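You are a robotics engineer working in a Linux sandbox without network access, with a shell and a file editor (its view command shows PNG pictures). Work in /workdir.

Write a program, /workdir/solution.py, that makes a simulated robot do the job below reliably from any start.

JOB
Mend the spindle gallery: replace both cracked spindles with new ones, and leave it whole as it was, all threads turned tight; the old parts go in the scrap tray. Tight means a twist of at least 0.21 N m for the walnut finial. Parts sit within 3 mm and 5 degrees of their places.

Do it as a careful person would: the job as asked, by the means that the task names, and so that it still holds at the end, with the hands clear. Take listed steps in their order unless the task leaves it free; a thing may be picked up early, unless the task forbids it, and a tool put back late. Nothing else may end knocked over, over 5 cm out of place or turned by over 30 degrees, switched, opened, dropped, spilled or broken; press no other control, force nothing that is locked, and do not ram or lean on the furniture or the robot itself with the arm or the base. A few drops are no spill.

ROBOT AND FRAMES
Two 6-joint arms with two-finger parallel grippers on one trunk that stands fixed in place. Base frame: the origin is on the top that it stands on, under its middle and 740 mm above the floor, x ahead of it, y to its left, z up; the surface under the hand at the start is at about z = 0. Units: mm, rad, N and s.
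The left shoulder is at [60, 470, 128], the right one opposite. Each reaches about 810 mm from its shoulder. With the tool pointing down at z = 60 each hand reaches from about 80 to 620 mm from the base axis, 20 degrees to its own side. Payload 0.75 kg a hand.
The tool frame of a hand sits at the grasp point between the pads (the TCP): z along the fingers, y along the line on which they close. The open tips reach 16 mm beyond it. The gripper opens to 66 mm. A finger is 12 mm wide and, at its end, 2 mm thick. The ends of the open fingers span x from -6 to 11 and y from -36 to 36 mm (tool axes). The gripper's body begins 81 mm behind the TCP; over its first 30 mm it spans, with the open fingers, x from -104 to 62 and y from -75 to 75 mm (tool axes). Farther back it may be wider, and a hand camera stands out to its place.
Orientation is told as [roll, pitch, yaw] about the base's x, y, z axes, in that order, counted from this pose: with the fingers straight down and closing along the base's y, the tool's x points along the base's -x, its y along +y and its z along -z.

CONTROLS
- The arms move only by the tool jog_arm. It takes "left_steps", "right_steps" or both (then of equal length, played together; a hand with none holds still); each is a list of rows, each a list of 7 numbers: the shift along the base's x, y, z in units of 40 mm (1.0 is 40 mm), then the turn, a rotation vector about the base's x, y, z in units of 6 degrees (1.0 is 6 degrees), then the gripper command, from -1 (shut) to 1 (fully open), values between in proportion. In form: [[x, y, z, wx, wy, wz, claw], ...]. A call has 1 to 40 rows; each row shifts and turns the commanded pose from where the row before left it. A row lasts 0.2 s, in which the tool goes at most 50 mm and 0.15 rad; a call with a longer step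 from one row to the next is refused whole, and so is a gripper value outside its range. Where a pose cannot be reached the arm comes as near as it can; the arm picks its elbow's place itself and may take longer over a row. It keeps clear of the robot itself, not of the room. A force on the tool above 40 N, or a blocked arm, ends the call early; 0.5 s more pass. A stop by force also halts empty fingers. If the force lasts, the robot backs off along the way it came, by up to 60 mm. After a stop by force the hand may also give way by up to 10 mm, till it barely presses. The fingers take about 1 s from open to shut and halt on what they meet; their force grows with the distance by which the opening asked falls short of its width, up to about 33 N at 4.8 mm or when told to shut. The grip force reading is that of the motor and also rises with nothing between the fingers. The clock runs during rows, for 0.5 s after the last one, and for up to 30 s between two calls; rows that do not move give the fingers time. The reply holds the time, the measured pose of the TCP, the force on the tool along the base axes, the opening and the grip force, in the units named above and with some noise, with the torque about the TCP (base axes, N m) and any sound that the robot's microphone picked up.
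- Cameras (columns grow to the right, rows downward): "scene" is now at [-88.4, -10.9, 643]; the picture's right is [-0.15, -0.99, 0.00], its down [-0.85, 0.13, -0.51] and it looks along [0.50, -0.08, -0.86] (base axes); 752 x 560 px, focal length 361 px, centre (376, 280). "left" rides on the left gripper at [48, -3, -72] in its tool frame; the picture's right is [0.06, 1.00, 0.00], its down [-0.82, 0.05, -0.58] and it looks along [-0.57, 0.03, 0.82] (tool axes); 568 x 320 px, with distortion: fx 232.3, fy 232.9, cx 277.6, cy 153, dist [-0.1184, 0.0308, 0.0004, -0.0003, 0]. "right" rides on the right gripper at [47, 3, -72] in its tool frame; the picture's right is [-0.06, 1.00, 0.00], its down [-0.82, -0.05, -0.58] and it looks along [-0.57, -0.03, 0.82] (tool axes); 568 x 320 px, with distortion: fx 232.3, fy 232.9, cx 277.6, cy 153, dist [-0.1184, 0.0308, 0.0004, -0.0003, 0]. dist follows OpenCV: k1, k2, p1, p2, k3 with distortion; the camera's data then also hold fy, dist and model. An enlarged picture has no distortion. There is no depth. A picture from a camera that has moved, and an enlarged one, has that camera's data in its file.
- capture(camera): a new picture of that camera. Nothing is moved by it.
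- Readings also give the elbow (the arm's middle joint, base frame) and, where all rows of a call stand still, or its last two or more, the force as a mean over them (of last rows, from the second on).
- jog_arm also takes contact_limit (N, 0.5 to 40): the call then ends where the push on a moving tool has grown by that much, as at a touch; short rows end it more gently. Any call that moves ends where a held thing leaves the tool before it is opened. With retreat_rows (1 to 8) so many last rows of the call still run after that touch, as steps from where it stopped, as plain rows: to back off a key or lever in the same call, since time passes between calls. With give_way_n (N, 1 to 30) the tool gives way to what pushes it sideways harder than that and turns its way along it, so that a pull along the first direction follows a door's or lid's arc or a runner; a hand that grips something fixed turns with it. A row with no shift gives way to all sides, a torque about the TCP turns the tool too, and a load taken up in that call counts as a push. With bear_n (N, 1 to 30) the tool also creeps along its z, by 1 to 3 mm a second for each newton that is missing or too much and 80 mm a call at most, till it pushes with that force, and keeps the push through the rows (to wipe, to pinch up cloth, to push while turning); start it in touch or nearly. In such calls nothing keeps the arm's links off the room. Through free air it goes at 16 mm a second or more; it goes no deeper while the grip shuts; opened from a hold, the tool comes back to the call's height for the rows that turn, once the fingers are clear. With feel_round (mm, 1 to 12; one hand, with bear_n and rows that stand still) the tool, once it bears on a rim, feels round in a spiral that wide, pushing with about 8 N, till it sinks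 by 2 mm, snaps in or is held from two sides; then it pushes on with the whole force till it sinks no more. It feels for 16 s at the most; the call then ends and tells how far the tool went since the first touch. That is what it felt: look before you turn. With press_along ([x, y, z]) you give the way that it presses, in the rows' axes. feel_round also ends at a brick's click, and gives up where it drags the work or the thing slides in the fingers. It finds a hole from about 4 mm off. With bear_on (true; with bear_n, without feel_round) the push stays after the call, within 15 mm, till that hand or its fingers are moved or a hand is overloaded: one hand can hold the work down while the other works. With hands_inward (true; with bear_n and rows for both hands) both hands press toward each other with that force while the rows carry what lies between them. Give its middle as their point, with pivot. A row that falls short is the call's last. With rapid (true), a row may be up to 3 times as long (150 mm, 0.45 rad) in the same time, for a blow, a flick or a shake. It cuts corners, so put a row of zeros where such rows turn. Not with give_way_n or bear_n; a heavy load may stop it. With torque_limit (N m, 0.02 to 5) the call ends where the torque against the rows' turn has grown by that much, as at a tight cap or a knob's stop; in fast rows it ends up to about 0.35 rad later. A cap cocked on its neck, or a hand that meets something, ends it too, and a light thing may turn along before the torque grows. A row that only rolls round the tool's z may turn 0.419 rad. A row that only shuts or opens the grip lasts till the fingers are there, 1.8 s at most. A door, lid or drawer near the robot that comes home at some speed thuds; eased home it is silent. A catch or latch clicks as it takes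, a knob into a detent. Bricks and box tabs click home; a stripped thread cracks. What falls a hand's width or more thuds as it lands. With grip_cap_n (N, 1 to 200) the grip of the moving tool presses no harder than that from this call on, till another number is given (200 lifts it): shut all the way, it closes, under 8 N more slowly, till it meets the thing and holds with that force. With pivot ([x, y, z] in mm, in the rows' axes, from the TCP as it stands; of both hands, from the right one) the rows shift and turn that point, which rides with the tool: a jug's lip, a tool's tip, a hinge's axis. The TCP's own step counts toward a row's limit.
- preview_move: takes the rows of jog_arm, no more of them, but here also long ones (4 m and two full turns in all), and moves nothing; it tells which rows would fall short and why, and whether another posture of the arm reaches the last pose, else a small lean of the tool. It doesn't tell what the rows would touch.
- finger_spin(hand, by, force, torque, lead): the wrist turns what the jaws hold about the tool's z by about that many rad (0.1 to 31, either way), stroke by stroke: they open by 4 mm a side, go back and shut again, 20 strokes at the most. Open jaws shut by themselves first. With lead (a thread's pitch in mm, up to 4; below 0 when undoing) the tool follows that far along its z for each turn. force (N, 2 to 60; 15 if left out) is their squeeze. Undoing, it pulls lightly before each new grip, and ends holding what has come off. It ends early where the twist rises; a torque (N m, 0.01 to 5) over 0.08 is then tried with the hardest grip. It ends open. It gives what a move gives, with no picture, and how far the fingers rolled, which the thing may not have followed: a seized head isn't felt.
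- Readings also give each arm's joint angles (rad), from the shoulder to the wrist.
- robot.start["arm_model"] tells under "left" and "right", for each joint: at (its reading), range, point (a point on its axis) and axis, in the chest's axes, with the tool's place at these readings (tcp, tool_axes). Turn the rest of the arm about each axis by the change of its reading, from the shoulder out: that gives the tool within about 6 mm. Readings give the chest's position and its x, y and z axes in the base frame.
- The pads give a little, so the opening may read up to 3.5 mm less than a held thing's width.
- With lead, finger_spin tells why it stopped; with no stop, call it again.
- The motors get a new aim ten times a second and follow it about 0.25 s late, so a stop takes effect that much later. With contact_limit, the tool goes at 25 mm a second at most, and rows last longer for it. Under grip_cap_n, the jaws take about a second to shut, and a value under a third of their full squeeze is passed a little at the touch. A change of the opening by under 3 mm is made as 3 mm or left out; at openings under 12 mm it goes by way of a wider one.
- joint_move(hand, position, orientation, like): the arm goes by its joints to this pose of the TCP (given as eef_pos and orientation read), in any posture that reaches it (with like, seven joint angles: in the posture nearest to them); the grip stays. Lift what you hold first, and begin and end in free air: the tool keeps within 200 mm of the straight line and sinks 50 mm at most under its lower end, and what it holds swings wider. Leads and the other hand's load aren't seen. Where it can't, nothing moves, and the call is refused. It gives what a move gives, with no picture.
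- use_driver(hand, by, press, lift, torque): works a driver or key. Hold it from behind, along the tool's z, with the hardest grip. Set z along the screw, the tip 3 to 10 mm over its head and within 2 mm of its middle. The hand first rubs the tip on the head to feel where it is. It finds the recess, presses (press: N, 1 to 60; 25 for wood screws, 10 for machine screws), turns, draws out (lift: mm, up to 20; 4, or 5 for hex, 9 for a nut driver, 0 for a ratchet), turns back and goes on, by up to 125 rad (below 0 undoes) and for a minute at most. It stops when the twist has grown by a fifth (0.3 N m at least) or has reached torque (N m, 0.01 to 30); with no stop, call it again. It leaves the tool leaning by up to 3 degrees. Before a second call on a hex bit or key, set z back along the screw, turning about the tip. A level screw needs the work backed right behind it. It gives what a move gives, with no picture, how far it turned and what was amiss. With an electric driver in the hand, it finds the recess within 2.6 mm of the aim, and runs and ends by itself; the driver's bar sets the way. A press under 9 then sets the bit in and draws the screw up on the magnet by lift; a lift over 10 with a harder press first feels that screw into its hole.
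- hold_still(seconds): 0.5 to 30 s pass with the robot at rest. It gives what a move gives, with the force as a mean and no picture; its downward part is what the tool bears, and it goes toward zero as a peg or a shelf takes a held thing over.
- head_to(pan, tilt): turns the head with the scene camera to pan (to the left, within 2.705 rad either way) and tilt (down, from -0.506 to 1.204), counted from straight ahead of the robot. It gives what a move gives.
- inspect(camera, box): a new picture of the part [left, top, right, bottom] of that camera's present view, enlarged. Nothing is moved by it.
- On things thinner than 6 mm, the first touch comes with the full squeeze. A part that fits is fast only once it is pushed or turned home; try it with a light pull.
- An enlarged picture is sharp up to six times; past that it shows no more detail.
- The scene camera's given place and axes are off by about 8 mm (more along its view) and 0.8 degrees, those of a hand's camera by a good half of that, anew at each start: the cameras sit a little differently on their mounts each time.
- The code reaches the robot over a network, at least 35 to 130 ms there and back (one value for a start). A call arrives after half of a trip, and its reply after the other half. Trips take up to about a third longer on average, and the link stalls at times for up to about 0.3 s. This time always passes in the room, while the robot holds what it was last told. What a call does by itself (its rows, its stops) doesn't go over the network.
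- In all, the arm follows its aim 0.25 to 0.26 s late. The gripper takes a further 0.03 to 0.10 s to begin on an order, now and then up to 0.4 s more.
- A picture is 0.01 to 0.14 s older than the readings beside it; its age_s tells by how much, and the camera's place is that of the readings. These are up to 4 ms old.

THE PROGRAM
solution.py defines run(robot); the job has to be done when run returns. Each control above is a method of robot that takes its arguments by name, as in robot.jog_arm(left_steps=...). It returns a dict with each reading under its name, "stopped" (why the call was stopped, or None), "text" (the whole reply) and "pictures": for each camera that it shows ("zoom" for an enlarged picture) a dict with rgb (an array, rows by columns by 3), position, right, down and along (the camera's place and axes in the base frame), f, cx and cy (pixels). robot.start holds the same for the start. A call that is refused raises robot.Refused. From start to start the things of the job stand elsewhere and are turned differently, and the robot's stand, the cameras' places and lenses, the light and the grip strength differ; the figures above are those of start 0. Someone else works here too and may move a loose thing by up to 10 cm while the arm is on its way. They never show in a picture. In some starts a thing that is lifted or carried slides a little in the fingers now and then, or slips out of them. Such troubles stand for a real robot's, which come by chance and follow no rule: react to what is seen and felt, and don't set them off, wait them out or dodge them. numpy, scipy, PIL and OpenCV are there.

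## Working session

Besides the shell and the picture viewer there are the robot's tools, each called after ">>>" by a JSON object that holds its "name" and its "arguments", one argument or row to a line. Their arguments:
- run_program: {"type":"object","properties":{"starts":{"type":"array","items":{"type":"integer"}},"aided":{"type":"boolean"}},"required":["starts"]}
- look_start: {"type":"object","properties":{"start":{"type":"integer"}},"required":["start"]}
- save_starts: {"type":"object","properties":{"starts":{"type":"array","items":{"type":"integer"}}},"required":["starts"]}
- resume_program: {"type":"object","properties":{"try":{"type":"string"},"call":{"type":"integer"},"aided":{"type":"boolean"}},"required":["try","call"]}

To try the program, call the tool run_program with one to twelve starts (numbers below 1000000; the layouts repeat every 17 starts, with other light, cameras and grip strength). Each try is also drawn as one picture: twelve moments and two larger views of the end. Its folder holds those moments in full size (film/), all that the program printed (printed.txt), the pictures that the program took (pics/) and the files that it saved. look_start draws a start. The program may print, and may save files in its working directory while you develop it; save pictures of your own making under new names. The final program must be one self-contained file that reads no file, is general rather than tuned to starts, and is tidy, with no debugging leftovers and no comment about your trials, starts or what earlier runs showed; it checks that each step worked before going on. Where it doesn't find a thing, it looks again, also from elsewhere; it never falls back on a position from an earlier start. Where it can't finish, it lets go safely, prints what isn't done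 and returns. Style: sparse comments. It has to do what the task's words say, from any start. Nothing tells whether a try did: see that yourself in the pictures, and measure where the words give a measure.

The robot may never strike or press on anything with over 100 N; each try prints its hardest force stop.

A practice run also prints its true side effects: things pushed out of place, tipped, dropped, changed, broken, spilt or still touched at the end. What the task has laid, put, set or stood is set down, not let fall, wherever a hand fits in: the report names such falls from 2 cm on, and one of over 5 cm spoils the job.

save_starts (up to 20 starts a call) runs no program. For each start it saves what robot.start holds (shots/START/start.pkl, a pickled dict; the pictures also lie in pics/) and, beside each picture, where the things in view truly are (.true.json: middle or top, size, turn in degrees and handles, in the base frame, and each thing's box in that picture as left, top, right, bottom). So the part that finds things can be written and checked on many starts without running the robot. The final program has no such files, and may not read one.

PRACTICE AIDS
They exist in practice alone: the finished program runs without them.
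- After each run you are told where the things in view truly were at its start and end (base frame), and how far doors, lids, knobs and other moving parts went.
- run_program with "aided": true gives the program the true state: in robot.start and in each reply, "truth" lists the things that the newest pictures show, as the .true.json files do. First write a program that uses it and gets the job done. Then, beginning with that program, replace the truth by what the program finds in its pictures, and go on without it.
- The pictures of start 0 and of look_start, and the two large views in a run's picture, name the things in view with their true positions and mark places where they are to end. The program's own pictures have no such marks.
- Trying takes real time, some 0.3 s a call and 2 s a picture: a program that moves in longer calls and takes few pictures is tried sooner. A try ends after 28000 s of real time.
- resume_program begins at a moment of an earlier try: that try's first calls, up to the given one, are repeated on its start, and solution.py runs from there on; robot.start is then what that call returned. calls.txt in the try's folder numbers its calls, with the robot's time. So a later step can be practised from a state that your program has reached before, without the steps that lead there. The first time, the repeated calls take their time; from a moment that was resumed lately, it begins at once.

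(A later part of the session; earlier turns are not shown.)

```bash
cd /workdir && cat src/f_job.py | head -420
```

```text
# ---------------------------------------------------------------- the job

FINIAL_GRIP, RAIL_GRIP, COLLAR_GRIP = 22.5, 19.0, 104.0
LEANS = [a * DEG for a in (0, 10, 20, 30, -10)]
ROLL_LIMIT = 2.85
PITCH, SURELY_ON, THREAD_LENGTH = 1.25, 6.9, 7.5
TIGHT = 0.37  # N m as the motors read it, friction included
MOST_STEPS, MOST_TROUBLES = 90, 8


class Repair(Handler):
    def __init__(self, robot):
        super().__init__(robot)
        self.cracked, self.spares, self.stud_arm = [], [], self.left
        self.home = np.eye(4)
        self.in_doubt, self.calibrated, self.tight, self.done = True, False, False, False
        for arm in self.arms:
            self.find_fingers(arm, robot.start["pictures"][arm.side])

    # ------------------------------------------------------------ what is where

    def back_off(self, arm):
        """Take the hand up and out of the way, with what it still holds."""
        for part in self.held(arm):
            if arm.width < 3:
                part.attach(None)
                self.belief.fix(part)
                arm.load = 0.0
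                say("LOST", part.name, part.at, arm.hand.at)  #D
        if self.held(arm):
            self.unthread(arm)
        elif arm.claw == -1:
            arm.press(0)
            arm.grip(arm.width + 20)
        if not self.held(arm) and self.clearance(arm, arm.q) < 20:
            arm.move(arm.hand.T @ pose(-UP * 45), step=5.0, learn=False)
        if arm.hand.at[2] < 250:
            self.lift(arm, 270 - arm.hand.at[2])

    def take_stock(self):
        """Clear the hands away and see afresh where everything is."""
        arms = sorted(self.arms, key=lambda a: len(self.held(a)))
        for arm in arms:
            self.back_off(arm)
        self.park(*arms)
        self.overview()
        before = self.base.T
        for thing in [self.base, self.holder, self.tray, self.leaflet] + [p for p in self.parts if p.parent is None]:
            found = self.locate(thing)
            if not found and thing in self.cracked:  # the gallery can be mended without it
                self.parts.remove(thing)
            elif not found and thing is not self.leaflet:
                raise Trouble(f"the {thing.name} is nowhere to be seen")
            if thing is self.base and np.linalg.norm(thing.at - before[:3, 3]) > 25:
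                self.home = thing.T @ inv(before) @ self.home
        for part in self.strays:
            self.settle_stray(part)
        for arm in self.arms:
            for part in self.held(arm):
                self.check_hold(arm, part, 5, 12)
        self.in_doubt = False

    def settle_stray(self, part):
        """A part that has come to rest in its right place needs no picking up."""
        at = apply(inv(self.base.world), part.at) - UP * RAIL_TOP
        inside = apply(inv(self.tray.world), apply(part.world, surface(part)))
        if part is self.finial and np.linalg.norm(at - UP * 6) < 6:
            part.attach(self.base, self.base.world @ pose(UP * (RAIL_TOP + at[2])))
            self.belief.reset(part, spread(0, 0, 0, 1.5))
            self.forget(part)
        elif part in self.cracked and (np.abs(inside.mean(0)) < [60, 90, 30]).all() and inside[:, 2].max() < 45:
            part.attach(self.tray)
            self.belief.reset(part, flat(3, 2))
            self.forget(part)

    def gallery_box(self):
        return apply(self.base.world, grid((-160, 160), (-50, 50), (0, 180)))

    def survey(self):
        """Measure the gallery, and find the two new spindles in their holder."""
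        self.fit([self.view(around=self.gallery_box())], self.group(self.base))
        spares = [Node("spindle", pose((x, y, HOLDER_TOP - TENON)), SPINDLE, self.holder) for x, y in HOLDER_SLOTS]
        for view in self.views_of(apply(self.holder.world, grid((-100, 100), (-50, 50), (0, 130)))):
            self.fit([view], [self.holder])
            shares = {}
            for spare in spares:
                outline = Outline(view, [spare])
                offset, clear = outline.search(view.project(outline.placed(outline.P)), 2.0)
                shares[spare] = ((np.abs(offset) < 2.0) & (clear > 0.25)).sum() / max(40, len(offset))
            print("   spares", np.array(list(shares.values())))  #D
            best = sorted(spares, key=shares.get)[-2:]
            if shares[best[0]] > 0.55:
                break
        else:
            raise Trouble("there are no two new spindles to be seen")
        self.spares, self.parts = best, self.parts + best
        self.fit([view], self.group(self.holder))
        self.stud_arm = max(self.arms, key=lambda a: self.upright_reach(a, self.base.at))

    def calibrate(self):
        """Measure the joint errors of each free arm afresh, on the whole gallery."""
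        self.calibrated = True
        for arm in (self.other(self.stud_arm), self.stud_arm):
            if not self.held(arm) and self.hover(self.gallery_box(), 250, arms=[arm]):
                saved = self.belief.save()
                arm.hand.nudge(-arm.error)
                self.belief.reset(arm.hand, JOINT_DOUBT)
                if not self.look(arm, self.base):
                    self.belief.restore(saved)

    def find_cracked(self):
        """The two spindles that are greyer than the others."""
        for view in self.views_of(self.gallery_box()):
            self.fit([view], self.group(self.base))
            warmth = {}
            for spindle in self.spindles.values():
                P = apply(spindle.world, grid((-3, 0, 3), (-3, 0, 3), np.arange(30, 112, 6.0)))
                uv = view.project(P)
                seen = view.sees(uv) & ~hidden(P, view.camera.at, [t for t in self.group(self.base) if t is not spindle])
                if seen.sum() > 10:
                    r, _, b = view.read(view.smooth, uv[seen]).T + 4
                    warmth[spindle] = np.median(np.log(r / b))
            print("   warmth", np.array(list(warmth.values())))  #D
            order = sorted(warmth, key=warmth.get)
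            if len(order) > 3 and np.argmax(np.diff([warmth[s] for s in order])) == 1:
                self.cracked = order[:2]
                for spindle in self.cracked:
                    spindle.colour = "weathered"
                return
        raise Trouble("the cracked spindles cannot be told from the sound ones")

    def check_result(self):
        for view in self.views_of(self.gallery_box()):
            fit = self.fit([view], self.group(self.base))
            if fit and all(fit.agrees(part) for part in self.group(self.base)):
                self.done = True
                return self.park(*self.arms)
        raise Trouble("the gallery does not look whole")

    # ------------------------------------------------------------ the gallery

    def upright_reach(self, arm, p):
        """By how many mm the arm can work upright over the place p."""
        out = (p - arm.shoulder)[..., :2]
        reach = np.linalg.norm(out, axis=-1)
        inward = np.arccos(out[..., 0] / reach) - arm.error[0]
        return np.minimum(np.minimum(533 - reach, reach - 230), (INWARD_LIMIT - 0.015 - inward) * reach)

    def spare_reach(self, arm, shift=0.0):
        """By how many mm the work on a gallery shifted that way is within reach, with this arm at the stud."""
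        slots = [x for x in SLOTS if self.spindles[x] in self.cracked and not self.swapped()]
        return np.min([self.upright_reach(arm, self.base.at + shift)] +
                      [self.upright_reach(self.left, self.slot(x) + shift) + 110 for x in slots], axis=0)

    def carry_gallery(self, arm, shift, swing=0.0):
        """Take the whole gallery by its finial, or else its stud, and set it down a little further on."""
        base = self.base
        top, size = (UP * (RAIL_TOP + FINIAL_GRIP), 33) if self.finial.parent is base else (UP * (STUD_TOP + 8), 8)

        def grasp(yaw, lean):
            return grasp_at(base.at + top, yaw, lean, 8 * np.sin(lean))

        options = ((yaw, lean * DEG) for lean in (0, 8, 16, 24, 32) for yaw in turns(arm.azimuth(base.at))
                   if arm.spare(shifted(grasp(yaw + swing, lean * DEG), shift + UP * 25)) > 8)
        option = self.choose(arm, options, grasp, size + 22, [self.finial, base], 25, 1.5)
        self.reach_for(arm, base, lambda: grasp(*option), size + 22)
        self.shut_on(arm, base, size)
        start = arm.hand.T
        end = shifted(about(base.at, UP * swing) @ start, shift)
        try:
            arm.load = WEIGHT[base.name]
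            arm.move(shifted(start, UP * 10), step=2.0, learn=False)
            arm.move(shifted(end, UP * 10), step=4.0, learn=False)
            arm.move(end, step=1.5, learn=False)
        finally:
            arm.load = 0.0
            moved = arm.hand.T @ inv(start) @ shifted(base.T, top)
            base.T = pose(moved[:3, 3] * [1, 1, 0], yaw=yaw_of(moved))
            self.belief.loosen(base, flat(4, 3))
        arm.move(shifted(end, -UP * 2), step=1.5, learn=False)
        arm.grip(size + 25)
        self.lift(arm, 45)
        self.find(arm, base)
        print("   carried", shift, base.at, yaw_of(base.T) / DEG)  #D

    def free_shifts(self, shifts, swing=0.0):
        """Those of these shifts that take the gallery past everything else."""
        room = room_map([t for t in self.placed if t is not self.base], 3)
        outline = np.vstack([grid(np.linspace(-150, 150, 16), (-22, 22), [0.0]), grid((-126, -98, 98, 126), (-48, 48), [0.0])])
        gaps = [on_map(room, apply(self.base.world @ pose(yaw=k * swing), outline) + k * shifts[:, None]).min(1)
                for k in (0, 0.25, 0.5, 0.75, 1)]
        return shifts[np.min(gaps, axis=0) >= np.minimum(20, gaps[0] - 2)]

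    def bring_within_reach(self):
        shifts = self.free_shifts(grid(np.arange(-160, 161, 5.0), np.arange(-160, 161, 5.0), [0.0]))
        arms = self.arms if self.finial.parent is self.base else [self.stud_arm]
        ways = [(shift, arm) for arm in arms for shift in shifts[self.spare_reach(arm, shifts) > 25]]
        if not ways:
            raise Trouble("the gallery cannot be brought within reach")
        shift, self.stud_arm = min(ways, key=lambda way: np.linalg.norm(way[0]))
        if shift.any():
            self.carry_gallery(self.stud_arm, shift)

    def way_home(self):
        return self.home[:3, 3] - self.base.at, wrap(yaw_of(self.home) - yaw_of(self.base.T))

    def put_back(self):
        shift, swing = self.way_home()
        shifts = self.free_shifts(shift * np.linspace(0.85, 0.25, 7)[:, None], swing)
        if not len(shifts):
            raise Trouble("the gallery's way back is not free")
        self.carry_gallery(self.stud_arm, shifts[0], swing)

    # ------------------------------------------------------------ the finial

    def finial_grasp(self, arm, twist, offset=0.0):
        T = tool_pose(self.finial.at + UP * FINIAL_GRIP, arm.azimuth(self.finial.at))
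        q = arm.solve(T)
        if q is None:
            raise OutOfReach("the finial is out of reach")
        return T @ pose(yaw=twist - arm.spin * q[5]) @ pose([-offset, 0, 0])

    def finial_height(self):
        return apply(inv(self.base.world), self.finial.at)[2] - RAIL_TOP

    def regrip(self, arm, twist, offset=0.0):
        """Take the finial on its stud afresh, with the wrist at this angle."""
        if np.linalg.norm(arm.hand.at - self.finial.at - UP * FINIAL_GRIP) > 12:
            self.reach_for(arm, self.finial, lambda: self.finial_grasp(arm, 0.0, offset), 55)
        elif arm.claw == -1:
            arm.press(0)
            arm.grip(52)
        if abs(twist - arm.twist) > 0.05:
            arm.roll(twist - arm.twist, 0.4)
        self.belief.loosen(self.finial, spread(0, 0, 0, 0.1))
        self.belief.loosen(self.base, flat(1.0, 1.0))
        self.settle(arm, self.finial, lambda: self.finial_grasp(arm, twist, offset), 0.8)
        self.shut_on(arm, self.finial, 33)

    def stroke(self, arm, angle, step, torque, force=3.5):
        """Turn the finial on its stud, bearing down so that the gallery stays put."""
        arm.press(force)
        before = arm.twist
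        angle = np.clip(angle, -37 * step, 37 * step)  # one call, as each call takes the twist it starts with for zero
        stopped = arm.roll(angle, step, torque_limit=torque)
        self.finial.T = shifted(self.finial.T, UP * PITCH * (before - arm.twist) / (2 * np.pi))
        print("   stroke %.2f" % self.finial_height(), self.base.at, "%.1f" % (yaw_of(self.base.T) / DEG), arm.torque, "%.2f" % arm.twist)  #D
        return stopped

    def comes_off(self, arm):
        """Pull a little, and see whether the finial leaves the gallery behind."""
        finial, base = self.finial, self.base
        arm.press(0)
        self.belief.loosen(finial, spread(0, 0, 0, 0.5))
        self.belief.loosen(base, flat(1.0, 1.0))
        self.find(arm, base)
        before, start, saved = self.finial_height(), arm.hand.T, self.belief.save()
        self.own(arm, finial)
        self.lift(arm, 8)
        rise = arm.hand.at[2] - start[2, 3]
        base.T = shifted(base.T, UP * rise / 2)
        self.belief.loosen(base, spread(1, 0.5, 1, 4))
        self.belief.loosen(finial, spread(0, 0, 0, 2))
        seen = self.look(arm, base)
        print("   pull", before, self.finial_height(), rise, base.at)  #D
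        if seen and self.finial_height() > before + 3 and base.at[2] < 2:
            base.T = pose(base.at * [1, 1, 0], yaw=yaw_of(base.T))
            self.belief.reset(base, flat(1.5, 0.5))
            return True
        arm.load = 0.0
        arm.move(shifted(start, -UP * 4), step=2.0, learn=False)
        self.belief.restore(saved)
        return False

    def unscrew(self):
        arm = self.stud_arm
        self.regrip(arm, 0.0, PAD_MIDDLE)
        self.stroke(arm, -1.0, 0.05, 0.6, 5)
        for _ in range(16):
            self.regrip(arm, ROLL_LIMIT)
            height = self.finial_height()
            last = height > SURELY_ON - 0.3
            angle = ROLL_LIMIT + arm.twist
            self.stroke(arm, -(angle if last else min(angle, (SURELY_ON - height) / PITCH * 2 * np.pi)), 0.3, 0.2)
            if last and self.comes_off(arm):
                return self.lift(arm, 20)
        raise Trouble("the finial does not come off")

    def set_finial_aside(self, arm):
        """Stand it on the bench, leaving room for the handrail."""
        rail, user, reserved = self.rail, self.stud_arm, []
        if rail.parent is self.base and not self.swapped():
            reserved = [Node(rail.name, self.spot_for(user, rail, inv(grasp_at(UP * RAIL_GRIP, 0.0)), user), RAIL)]
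        self.put_aside(arm, self.finial, user, reserved)

    def lower_in(self, arm, part, seat, over, top, watch, depth=5.0, then=None):
        """Lower a held part past the height at which it meets its seat. over(h) holds it h above the seat."""
        lead = np.zeros(3)

        def offset():
            return part.at - apply(self.base.world, seat)

        for attempt in range(8):
            for _ in range(3):
                arm.home(shifted(over(top + 2.5), lead), 0.45)
                watch()
                if np.hypot(*(offset() - lead)[:2]) < 0.6 and abs(offset()[2] - top - 2.5) < 1.5:
                    break
            before = offset()  #D
            arm.move(shifted(over(top - depth), lead), step=1.2, learn=False)
            if then:
                then(attempt)
            self.belief.loosen(part, in_fingers(part, 0.5, 0.7, 0.2))
            watch()
            miss = offset() * [1, 1, 0]
            print("   lower", part.name, top, attempt, before, offset(), "tilt %.1f" % (tilt_of(part.world) / DEG))  #D
            if offset()[2] < top - max(1.8, np.linalg.norm(miss)):
                return
            lead = lead - 0.6 * miss if np.linalg.norm(miss - lead) > 1 else 1.3 * heading(2.4 * attempt)
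            self.unthread(arm)
            arm.move(shifted(arm.hand.T, UP * 4), step=2.0, learn=False)
        self.misfit = part
        raise Trouble(f"the {part.name} does not go in")

    def unthread(self, arm):
        """Turn back a held finial that may have caught the thread."""
        stud = apply(self.base.world, UP * STUD_TOP)
        if self.finial in self.held(arm) and np.linalg.norm(self.finial.at - stud) < 8 and arm.twist > 0:
            arm.press(0)
            if arm.roll(-ROLL_LIMIT - arm.twist, 0.153, torque_limit=0.14):  # at the thread's start it takes the gallery along
                self.belief.loosen(self.base, flat(1, 8))
                self.lift(arm, 8)
                arm.roll(-ROLL_LIMIT - arm.twist, 0.2, torque_limit=0.14)

    def start_thread(self, arm):
        part = self.finial

        def over(height):
            p = apply(self.base.world, UP * (RAIL_TOP + height))
            q = arm.solve(upright_at(part.T, p, arm.azimuth(p)))
            if q is None:
                raise OutOfReach("the stud is out of reach")
            return upright_at(part.T, p, arm.azimuth(p) + ROLL_LIMIT + arm.spin * q[5])

        def first_turn(attempt):
            arm.press(min(4.0 + 2 * attempt, 9))
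            arm.roll(ROLL_LIMIT - arm.twist, 0.2, torque_limit=0.2)

        self.park(self.other(arm))
        self.travel(arm, self.above(arm, over(10) @ pose([-30, 0, 0]), 40))
        self.belief.loosen(part, in_fingers(part, 1.5, 2))
        self.find(arm, self.base)
        if not self.well_held(part):
            return
        arm.move(self.above(arm, over(10), 15), over(16))
        self.lower_in(arm, part, UP * RAIL_TOP, over, STUD_TOP - RAIL_TOP, lambda: self.find(arm, self.base), 5, first_turn)
        truth(self.robot, "base", "finial")  #D
        height = THREAD_LENGTH - PITCH * (arm.twist + ROLL_LIMIT) / (2 * np.pi)
        self.disown(arm, part, self.base, pose(UP * (RAIL_TOP + height)))
        self.belief.loosen(part, spread(0, 0, 0, 0.4))

    def screw_down(self):
        arm = self.stud_arm
        for _ in range(14):
            self.regrip(arm, -ROLL_LIMIT)
            stopped = self.stroke(arm, ROLL_LIMIT - arm.twist, 0.25 if self.finial_height() > 2 else 0.1, 0.13)
            if stopped and self.finial_height() < 1.5 and self.tighten(arm):
                self.tight = True
                return self.lift(arm, 45)
        raise Trouble("the finial does not come tight")

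    def tighten(self, arm):
        """Turn on in small steps till the wrist feels the wanted twist, and open the fingers under that load."""
        self.regrip(arm, 0.0, PAD_MIDDLE)
        arm.press(5)
        for _ in range(40):
            arm.roll(0.04, 0.04)
            print("   twist %.2f" % arm.twist, arm.torque, arm.width)  #D
            if arm.torque[2] > TIGHT:
                arm.grip(60)
                arm.press(0)
                return True
        return False

    # ------------------------------------------------------------ the handrail

    def rail_ends(self, arm):
        """The two ways round to hold the handrail; first the one that spares the wrist at the gallery."""
        return sorted((0, np.pi), key=lambda a: abs(wrap(yaw_of(self.base.T) + a - arm.azimuth(self.base.at))))

    def take_rail(self):
        arm, rail = self.stud_arm, self.rail
        G, = self.choose(arm, [(grasp_at(UP * RAIL_GRIP, a),) for a in self.rail_ends(arm)], lambda G: rail.world @ G, 55,
                         self.group(rail.chain()[-1]))
        self.take(arm, rail, G, 32)

    def seat_rail(self, arm):
        rail = self.rail

        def over(height, aside=0.0):
            return self.base.world @ pose([0, aside, RAIL_SEAT + height], yaw=end) @ inv(rail.T)

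        def watch():
            self.belief.loosen(self.base, flat(0.5, 0.2))
            self.find(arm, self.base, more=[self.view(around=self.gallery_box())])

        end = np.pi * (abs(wrap(tool_yaw(self.base.world @ inv(rail.T)) - arm.azimuth(self.base.at))) > 2.7)
        self.park(self.other(arm))
        self.travel(arm, self.above(arm, over(30, 60 * np.sign(apply(inv(self.base.world), arm.shoulder)[1])), 20))
        self.belief.loosen(rail, in_fingers(rail, 2, 1.5, 0.3))
        self.find(arm, self.base)
        if not self.well_held(rail):
            return
        arm.move(self.above(arm, over(30), 12), over(33))
        for top in (STUD_TOP - RAIL_SEAT, TENON):
            self.lower_in(arm, rail, UP * RAIL_SEAT, over, top, watch, 6)
        self.push_home(arm, rail, pose(UP * RAIL_SEAT, yaw=end), over, watch)
        truth(self.robot, "base", "handrail")  #D
```

```bash
cd /workdir && sed -n 420,700p src/f_job.py
```

```text
        truth(self.robot, "base", "handrail")  #D

    def push_home(self, arm, part, seat, over, watch):
        """Bring a part that has entered its seat all the way down, see that it is, and let go."""
        for force in (4, 8, 14):
            arm.move(over(-2), step=1.5, learn=False)
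            arm.press(force)
            self.belief.loosen(part, in_fingers(part, 0.7, 0.7))
            watch()
            off = inv(self.base.world @ seat) @ part.world
            print("   home", part.name, off[:3, 3], tilt_of(off) / DEG)  #D
            if off[2, 3] < 2.2 and tilt_of(off) < (1.2 if part is self.rail else 4) * DEG:
                self.let_go(arm, part, OPENING[part.name], self.base, seat)
                return self.lift(arm, 45)
        self.misfit = part
        raise Trouble(f"the {part.name} does not go all the way down")

    # ------------------------------------------------------------ the spindles

    def slot(self, x):
        return apply(self.base.world, [x, 0, BASE_TOP - TENON])

    def empty_slots(self):
        filled = [p.T[0, 3] for p in self.parts if p.name == "spindle" and p.parent is self.base]
        return [x for x in SLOTS if x not in filled]

    def aslant_first(self, options):
        """Options that begin with a yaw; those go first from which the camera sees past the neighbouring spindles."""
        return sorted(options, key=lambda o: abs(wrap(o[0] - yaw_of(self.base.T), np.pi)) < 28 * DEG)

    def collar_grasp(self, foot, part, leans=LEANS):
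        """The yaw and lean with which the left hand holds a spindle that stands there."""
        p = foot + UP * COLLAR_GRIP
        options = self.aslant_first([(yaw, lean) for lean in leans for yaw in turns(self.left.azimuth(p), 10)])
        return self.choose(self.left, options, lambda *o: grasp_at(p, *o), 36, [part], 30, 8)

    def pull(self, part, leans=LEANS):
        yaw, lean = self.collar_grasp(part.at, part, leans)
        self.take(self.left, part, grasp_at(UP * COLLAR_GRIP, yaw - yaw_of(part.world), lean), 18)

    def take_spare(self):
        """Take a new spindle with a lean that also suits the slot it is meant for."""
        part, leans = next(s for s in self.spares if s.parent is self.holder), list(LEANS)
        while True:
            _, lean = self.collar_grasp(self.slot(self.empty_slots()[0]), part, leans)
            with contextlib.suppress(OutOfReach):
                self.collar_grasp(part.at, part, [lean])
                break
            leans.remove(lean)
        self.pull(part, [lean])

    def scrap(self, part):
        arm, tray = self.right, self.tray

        def lying(across, end, height):
            T = tray.world @ pose([across, 0, 13.5 + height], yaw=end) @ LYING @ pose(-middle(part))
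            return min((T @ pose(yaw=a) @ inv(part.T) for a in turns(0, 2)), key=lean_of)

        def free(*option):
            P = apply(lying(*option) @ part.T, surface(part))
            return all(thing.distance(P).min() > 1 for thing in self.group(tray))

        ends = sorted((-np.pi / 2, np.pi / 2), key=lambda a: abs(wrap(tool_yaw(lying(0, a, 0)) - arm.azimuth(tray.at))))
        places = itertools.product((0, 10, 20), (0, 0.4, -0.4), (-17, 17, -28, 28, 0), ends)
        options = ((x, end + swing, height) for height, swing, x, end in places if free(x, end + swing, height))
        self.park(self.left)
        across, end, height = self.choose(arm, options, lying, 27, [part], 25, 3)
        self.travel(arm, lying(across, end, height + 80))
        self.belief.loosen(part, in_fingers(part, 2, 3))
        self.find(arm, tray)
        arm.home(lying(across, end, height + 16), 1.5)
        self.find(arm, tray)
        arm.move(lying(across, end, height + 2), step=2.0, learn=False)
        print("   down", apply(inv(tray.world), apply(part.world, middle(part))))  #D
        self.let_go(arm, part, 27, tray, inv(tray.world) @ part.world)
        self.belief.loosen(part, spread(8, 0, 5, 1.5))
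        self.lift(arm, 60)
        if not self.look(arm, part):
            part.attach(None)
            raise Trouble("the spindle is not to be seen in the tray")

    def insert(self, part):
        arm, x = self.left, self.empty_slots()[0]
        self.park(self.right)
        yaw, = self.choose(arm, self.aslant_first([(y,) for y in turns(arm.azimuth(self.slot(x)), 5)]),
                           lambda y: upright_at(part.T, self.slot(x), y), 36, [part], 30, 8)

        def over(height):
            return upright_at(part.T, self.slot(x) + UP * height, yaw)

        def watch():
            around = apply(part.world, grid((-45, 45), (-45, 45), (0, 20)))
            self.find(arm, self.base, around, [self.view(around=np.vstack([around, around + UP * 70]))])

        self.travel(arm, self.above(arm, over(TENON), 130))
        self.belief.loosen(part, in_fingers(part, 2, 2))
        self.find(arm, self.base)
        arm.move(self.above(arm, over(TENON), 115), self.above(arm, over(TENON), 35))
        watch()
        arm.move(over(TENON + 15), over(TENON + 5))
        seat = pose([x, 0, BASE_TOP - TENON])
        self.lower_in(arm, part, seat[:3, 3], over, TENON, watch, 6)
        self.push_home(arm, part, seat, over, watch)

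    # ------------------------------------------------------------ parts that lie or are held the wrong way

    def grasps(self, arm, part):
        """Ways for an arm to hold a part: a rank (0 suits its next use), the tool's pose in its frame, its width."""
        mine = arm is self.stud_arm
        if part is self.finial:
            return [(3 * (not mine) + abs(lean) / 30, tool_pose(middle(part), yaw, lean * DEG) @ pose(-UP * 6), 33)
                    for lean in (0, 10, -10, 20, -20, 32, -32, 52, -52, 70, -70, 90) for yaw in turns()]
        if part is self.rail:
            faces = zip((0, 4, 8, 4) if mine else (8, 0, 4, 0), range(4), (32, 18, 32, 18))
            return [(rank + abs(abs(x) - (0 if mine else 60)) / 60 + abs(lean) / 30 + 0.3 * second * mine,
                     rolled(part, k * np.pi / 2) @ grasp_at((x, 0, 9), end, lean * DEG, 11), size)
                    for rank, k, size in faces for x in (0, 60, -60, 105, -105)
                    for second, end in enumerate(self.rail_ends(arm)) for lean in (0, 18, -18, 34)]
        ranks = {54: 2, 101.5: 1} if arm is self.left else {54: 0, 101.5: 1}
        kinds = [(rank + abs(slant) / 20, height, (90 + slant) * DEG * side, 7.5) for height, rank in ranks.items()
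                 for slant in (0, 18, -18, 33, -33) for side in ((1, -1) if height > 54 else (1,))]
        if arm is self.left:
            kinds.append((0, COLLAR_GRIP, self.collar_grasp(self.slot(self.empty_slots()[0]), part)[1], 0))
        return [(rank, rolled(part, end) @ grasp_at(UP * height, yaw, lean, short), 18)
                for rank, height, lean, short in kinds for end in (0, np.pi) for yaw in turns()]

    def pick_up(self, part):
        ways, tips = {arm: [] for arm in self.arms}, np.vstack(hand_parts(OPENING[part.name])[:2])
        for arm in self.arms:
            for rank, G, size in self.grasps(arm, part):
                T = part.world @ G
                sunk = max(0.0, 1 - apply(T, tips)[:, 2].min())
                if lean_of(T) < 42 * DEG and abs(T[2, 1]) < 0.3 and sunk < 4:
                    cost = rank + 0.5 * lean_of(T) + 3 * abs(T[2, 1]) + 0.05 * abs(wrap(tool_yaw(T) - arm.azimuth(part.at)))
                    ways[arm].append((cost, G @ pose(-UP * sunk / np.cos(lean_of(T))), size))
            ways[arm].sort(key=lambda way: way[0])
        for arm in sorted((arm for arm in self.arms if ways[arm]), key=lambda arm: ways[arm][0][0]):
            try:
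                _, G, size = self.choose(arm, ways[arm], lambda _, G, size: part.world @ G, OPENING[part.name], [part], 25, 6)
            except OutOfReach:
                continue
            say("   pick", arm.side, part.name, G[:3, 3], G[:3, 2], "lean %.0f" % (lean_of(part.world @ G) / DEG))  #D
            return self.take(arm, part, G, size)
        self.make_room(part)

    def make_room(self, part):
        """Move the gallery away from a part that neither hand can get at."""
        at, base = apply(part.world, middle(part)), self.base
        shifts = self.free_shifts(np.array([size * heading(a) for size in (0, 30, 45, 60) for a in turns()]))
        shifts = shifts[self.upright_reach(self.stud_arm, base.at + shifts) > -30]
        gaps = base.distance(at - shifts)
        P = apply(part.world, surface(part))
        rides = P[:, 2].min() > 4 and base.distance(P).min() < 25
        if rides or not base.distance(at[None])[0] + 10 < gaps.max(initial=0) < 190:
            raise Trouble(f"neither hand can get at the {part.name}")
        say("   make room", shifts[gaps.argmax()], base.distance(at[None]), gaps.max())  #D
        self.carry_gallery(self.stud_arm, shifts[gaps.argmax()])
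        self.in_doubt = True

    def pass_on(self, arm, part):
        self.hand_over(arm, part, self.grasps(self.other(arm), part))

    # ------------------------------------------------------------ the order of work

    def swapped(self):
        gone = [s.parent is self.tray or s not in self.parts for s in self.cracked]
        return bool(gone) and all(gone) and not self.empty_slots()

    def well_held(self, part):
        """Whether the finial or the handrail sits straight enough in the fingers to go on the stud."""
        tool, (lean, offset) = inv(part.T), (6, 4) if part is self.finial else (12, 20)
        print("   held", part.name, "%.1f" % (lean_of(tool) / DEG), tool[:3, 3])  #D
        return lean_of(tool) < lean * DEG and np.hypot(*tool[:2, 3]) < offset

    def step_with(self, arm, part):
        """What is to be done with a part in this hand."""
        if self.badly_held is part:
            return self.pass_on, arm, part
        from_above, fits = lean_of(inv(part.T)) < 50 * DEG, part is not self.misfit
        due = fits and self.swapped() and arm is self.stud_arm and self.spare_reach(arm) > 0 and self.well_held(part)
        if part is self.finial:
            return (self.start_thread if due and self.rail.parent is self.base else self.set_finial_aside), arm
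        if part is self.rail and arm is self.stud_arm and from_above:
            return (self.seat_rail, arm) if due else (self.put_aside, arm, part, arm)
        if part in self.spares and arm is self.left and from_above and fits:
            return self.insert, part
        if part in self.cracked and arm is self.right:
            return self.scrap, part
        return self.pass_on, arm, part

    def next_step(self):
        """What is to be done next, as a method and its arguments."""
        base, rail, finial = self.base, self.rail, self.finial
        if self.in_doubt or not self.spares:
            return (self.take_stock if self.in_doubt else self.survey),
        if not self.calibrated:
            return self.calibrate,
        for arm in self.arms:
            for part in self.held(arm):
                return self.step_with(arm, part)
        if self.strays:
            return self.pick_up, self.strays[0]
        if self.tight:
            shift, swing = self.way_home()
            return (self.put_back if np.linalg.norm(shift) > 30 or abs(swing) > 15 * DEG else self.check_result),
        if self.spare_reach(self.stud_arm) < (13 if finial.parent is base and not self.cracked else 0):
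            return self.bring_within_reach,
        if not self.swapped():
            if finial.parent is base:
                return self.unscrew,
            if rail.parent is base:
                return self.take_rail,
            if not self.cracked:
                return self.find_cracked,
            old = [s for s in self.cracked if s.parent is base]
            return (self.pull, old[0]) if old else (self.take_spare,)
        if rail.parent is not base:
            return self.take_rail,
        return (self.screw_down,) if finial.parent is base else (self.pick_up, finial)

    def undone(self):
        old = sum(s.parent is not self.tray for s in self.cracked) if self.cracked else 2
        points = {f"{old} cracked spindle(s) not in the scrap tray": old,
                  "new spindles not in the gallery": not self.spares or any(s.parent is not self.base for s in self.spares),
                  "handrail not on the gallery": self.rail.parent is not self.base,
                  "finial not screwed tight": not self.tight,
                  "gallery not seen whole and in its place": not self.done}
        return [point for point, is_open in points.items() if is_open]

    def give_up(self):
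        """Put down what the hands hold, and take them away."""
        for arm in self.arms:
                self.back_off(arm)
                for part in self.held(arm):
                    self.put_aside(arm, part, arm)
                for part in self.held(arm):
                    arm.touch_down(arm.hand.at[2])
                    self.let_go(arm, part, OPEN_WIDTH, None, part.world)
                self.back_off(arm)
                self.park(arm)
        print("Not done:", "; ".join(self.undone()))

    def work(self):
        """Go step by step; after any trouble, see afresh how things stand and go on from there."""
        troubles = []
        for _ in range(MOST_STEPS):
            self.chosen = []
            try:
                step, *arguments = self.next_step()
                print("STEP", step.__name__, self.robot.n)  #D
                checkpoint(self, "%03d_%s" % (self.robot.n, step.__name__))  #D
                step(*arguments)
            except Exception as trouble:
                print("Trouble:", trouble)
                say("TROUBLE", self.robot.n, step.__name__, repr(trouble))  #D
                print(traceback.format_exc())  #D
                self.in_doubt, self.shunned = True, self.shunned + self.chosen
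                self.calibrated &= str(trouble) not in troubles
                troubles.append(str(trouble))
                if isinstance(trouble, OutOfReach):
                    self.badly_held = next((part for arm in self.arms for part in self.held(arm)), None)
            if self.done or len(troubles) > MOST_TROUBLES:
                break
        if self.undone():
            say("GIVING UP", self.undone())  #D
            self.give_up()


def run(robot):
    Repair(robot).work()
```

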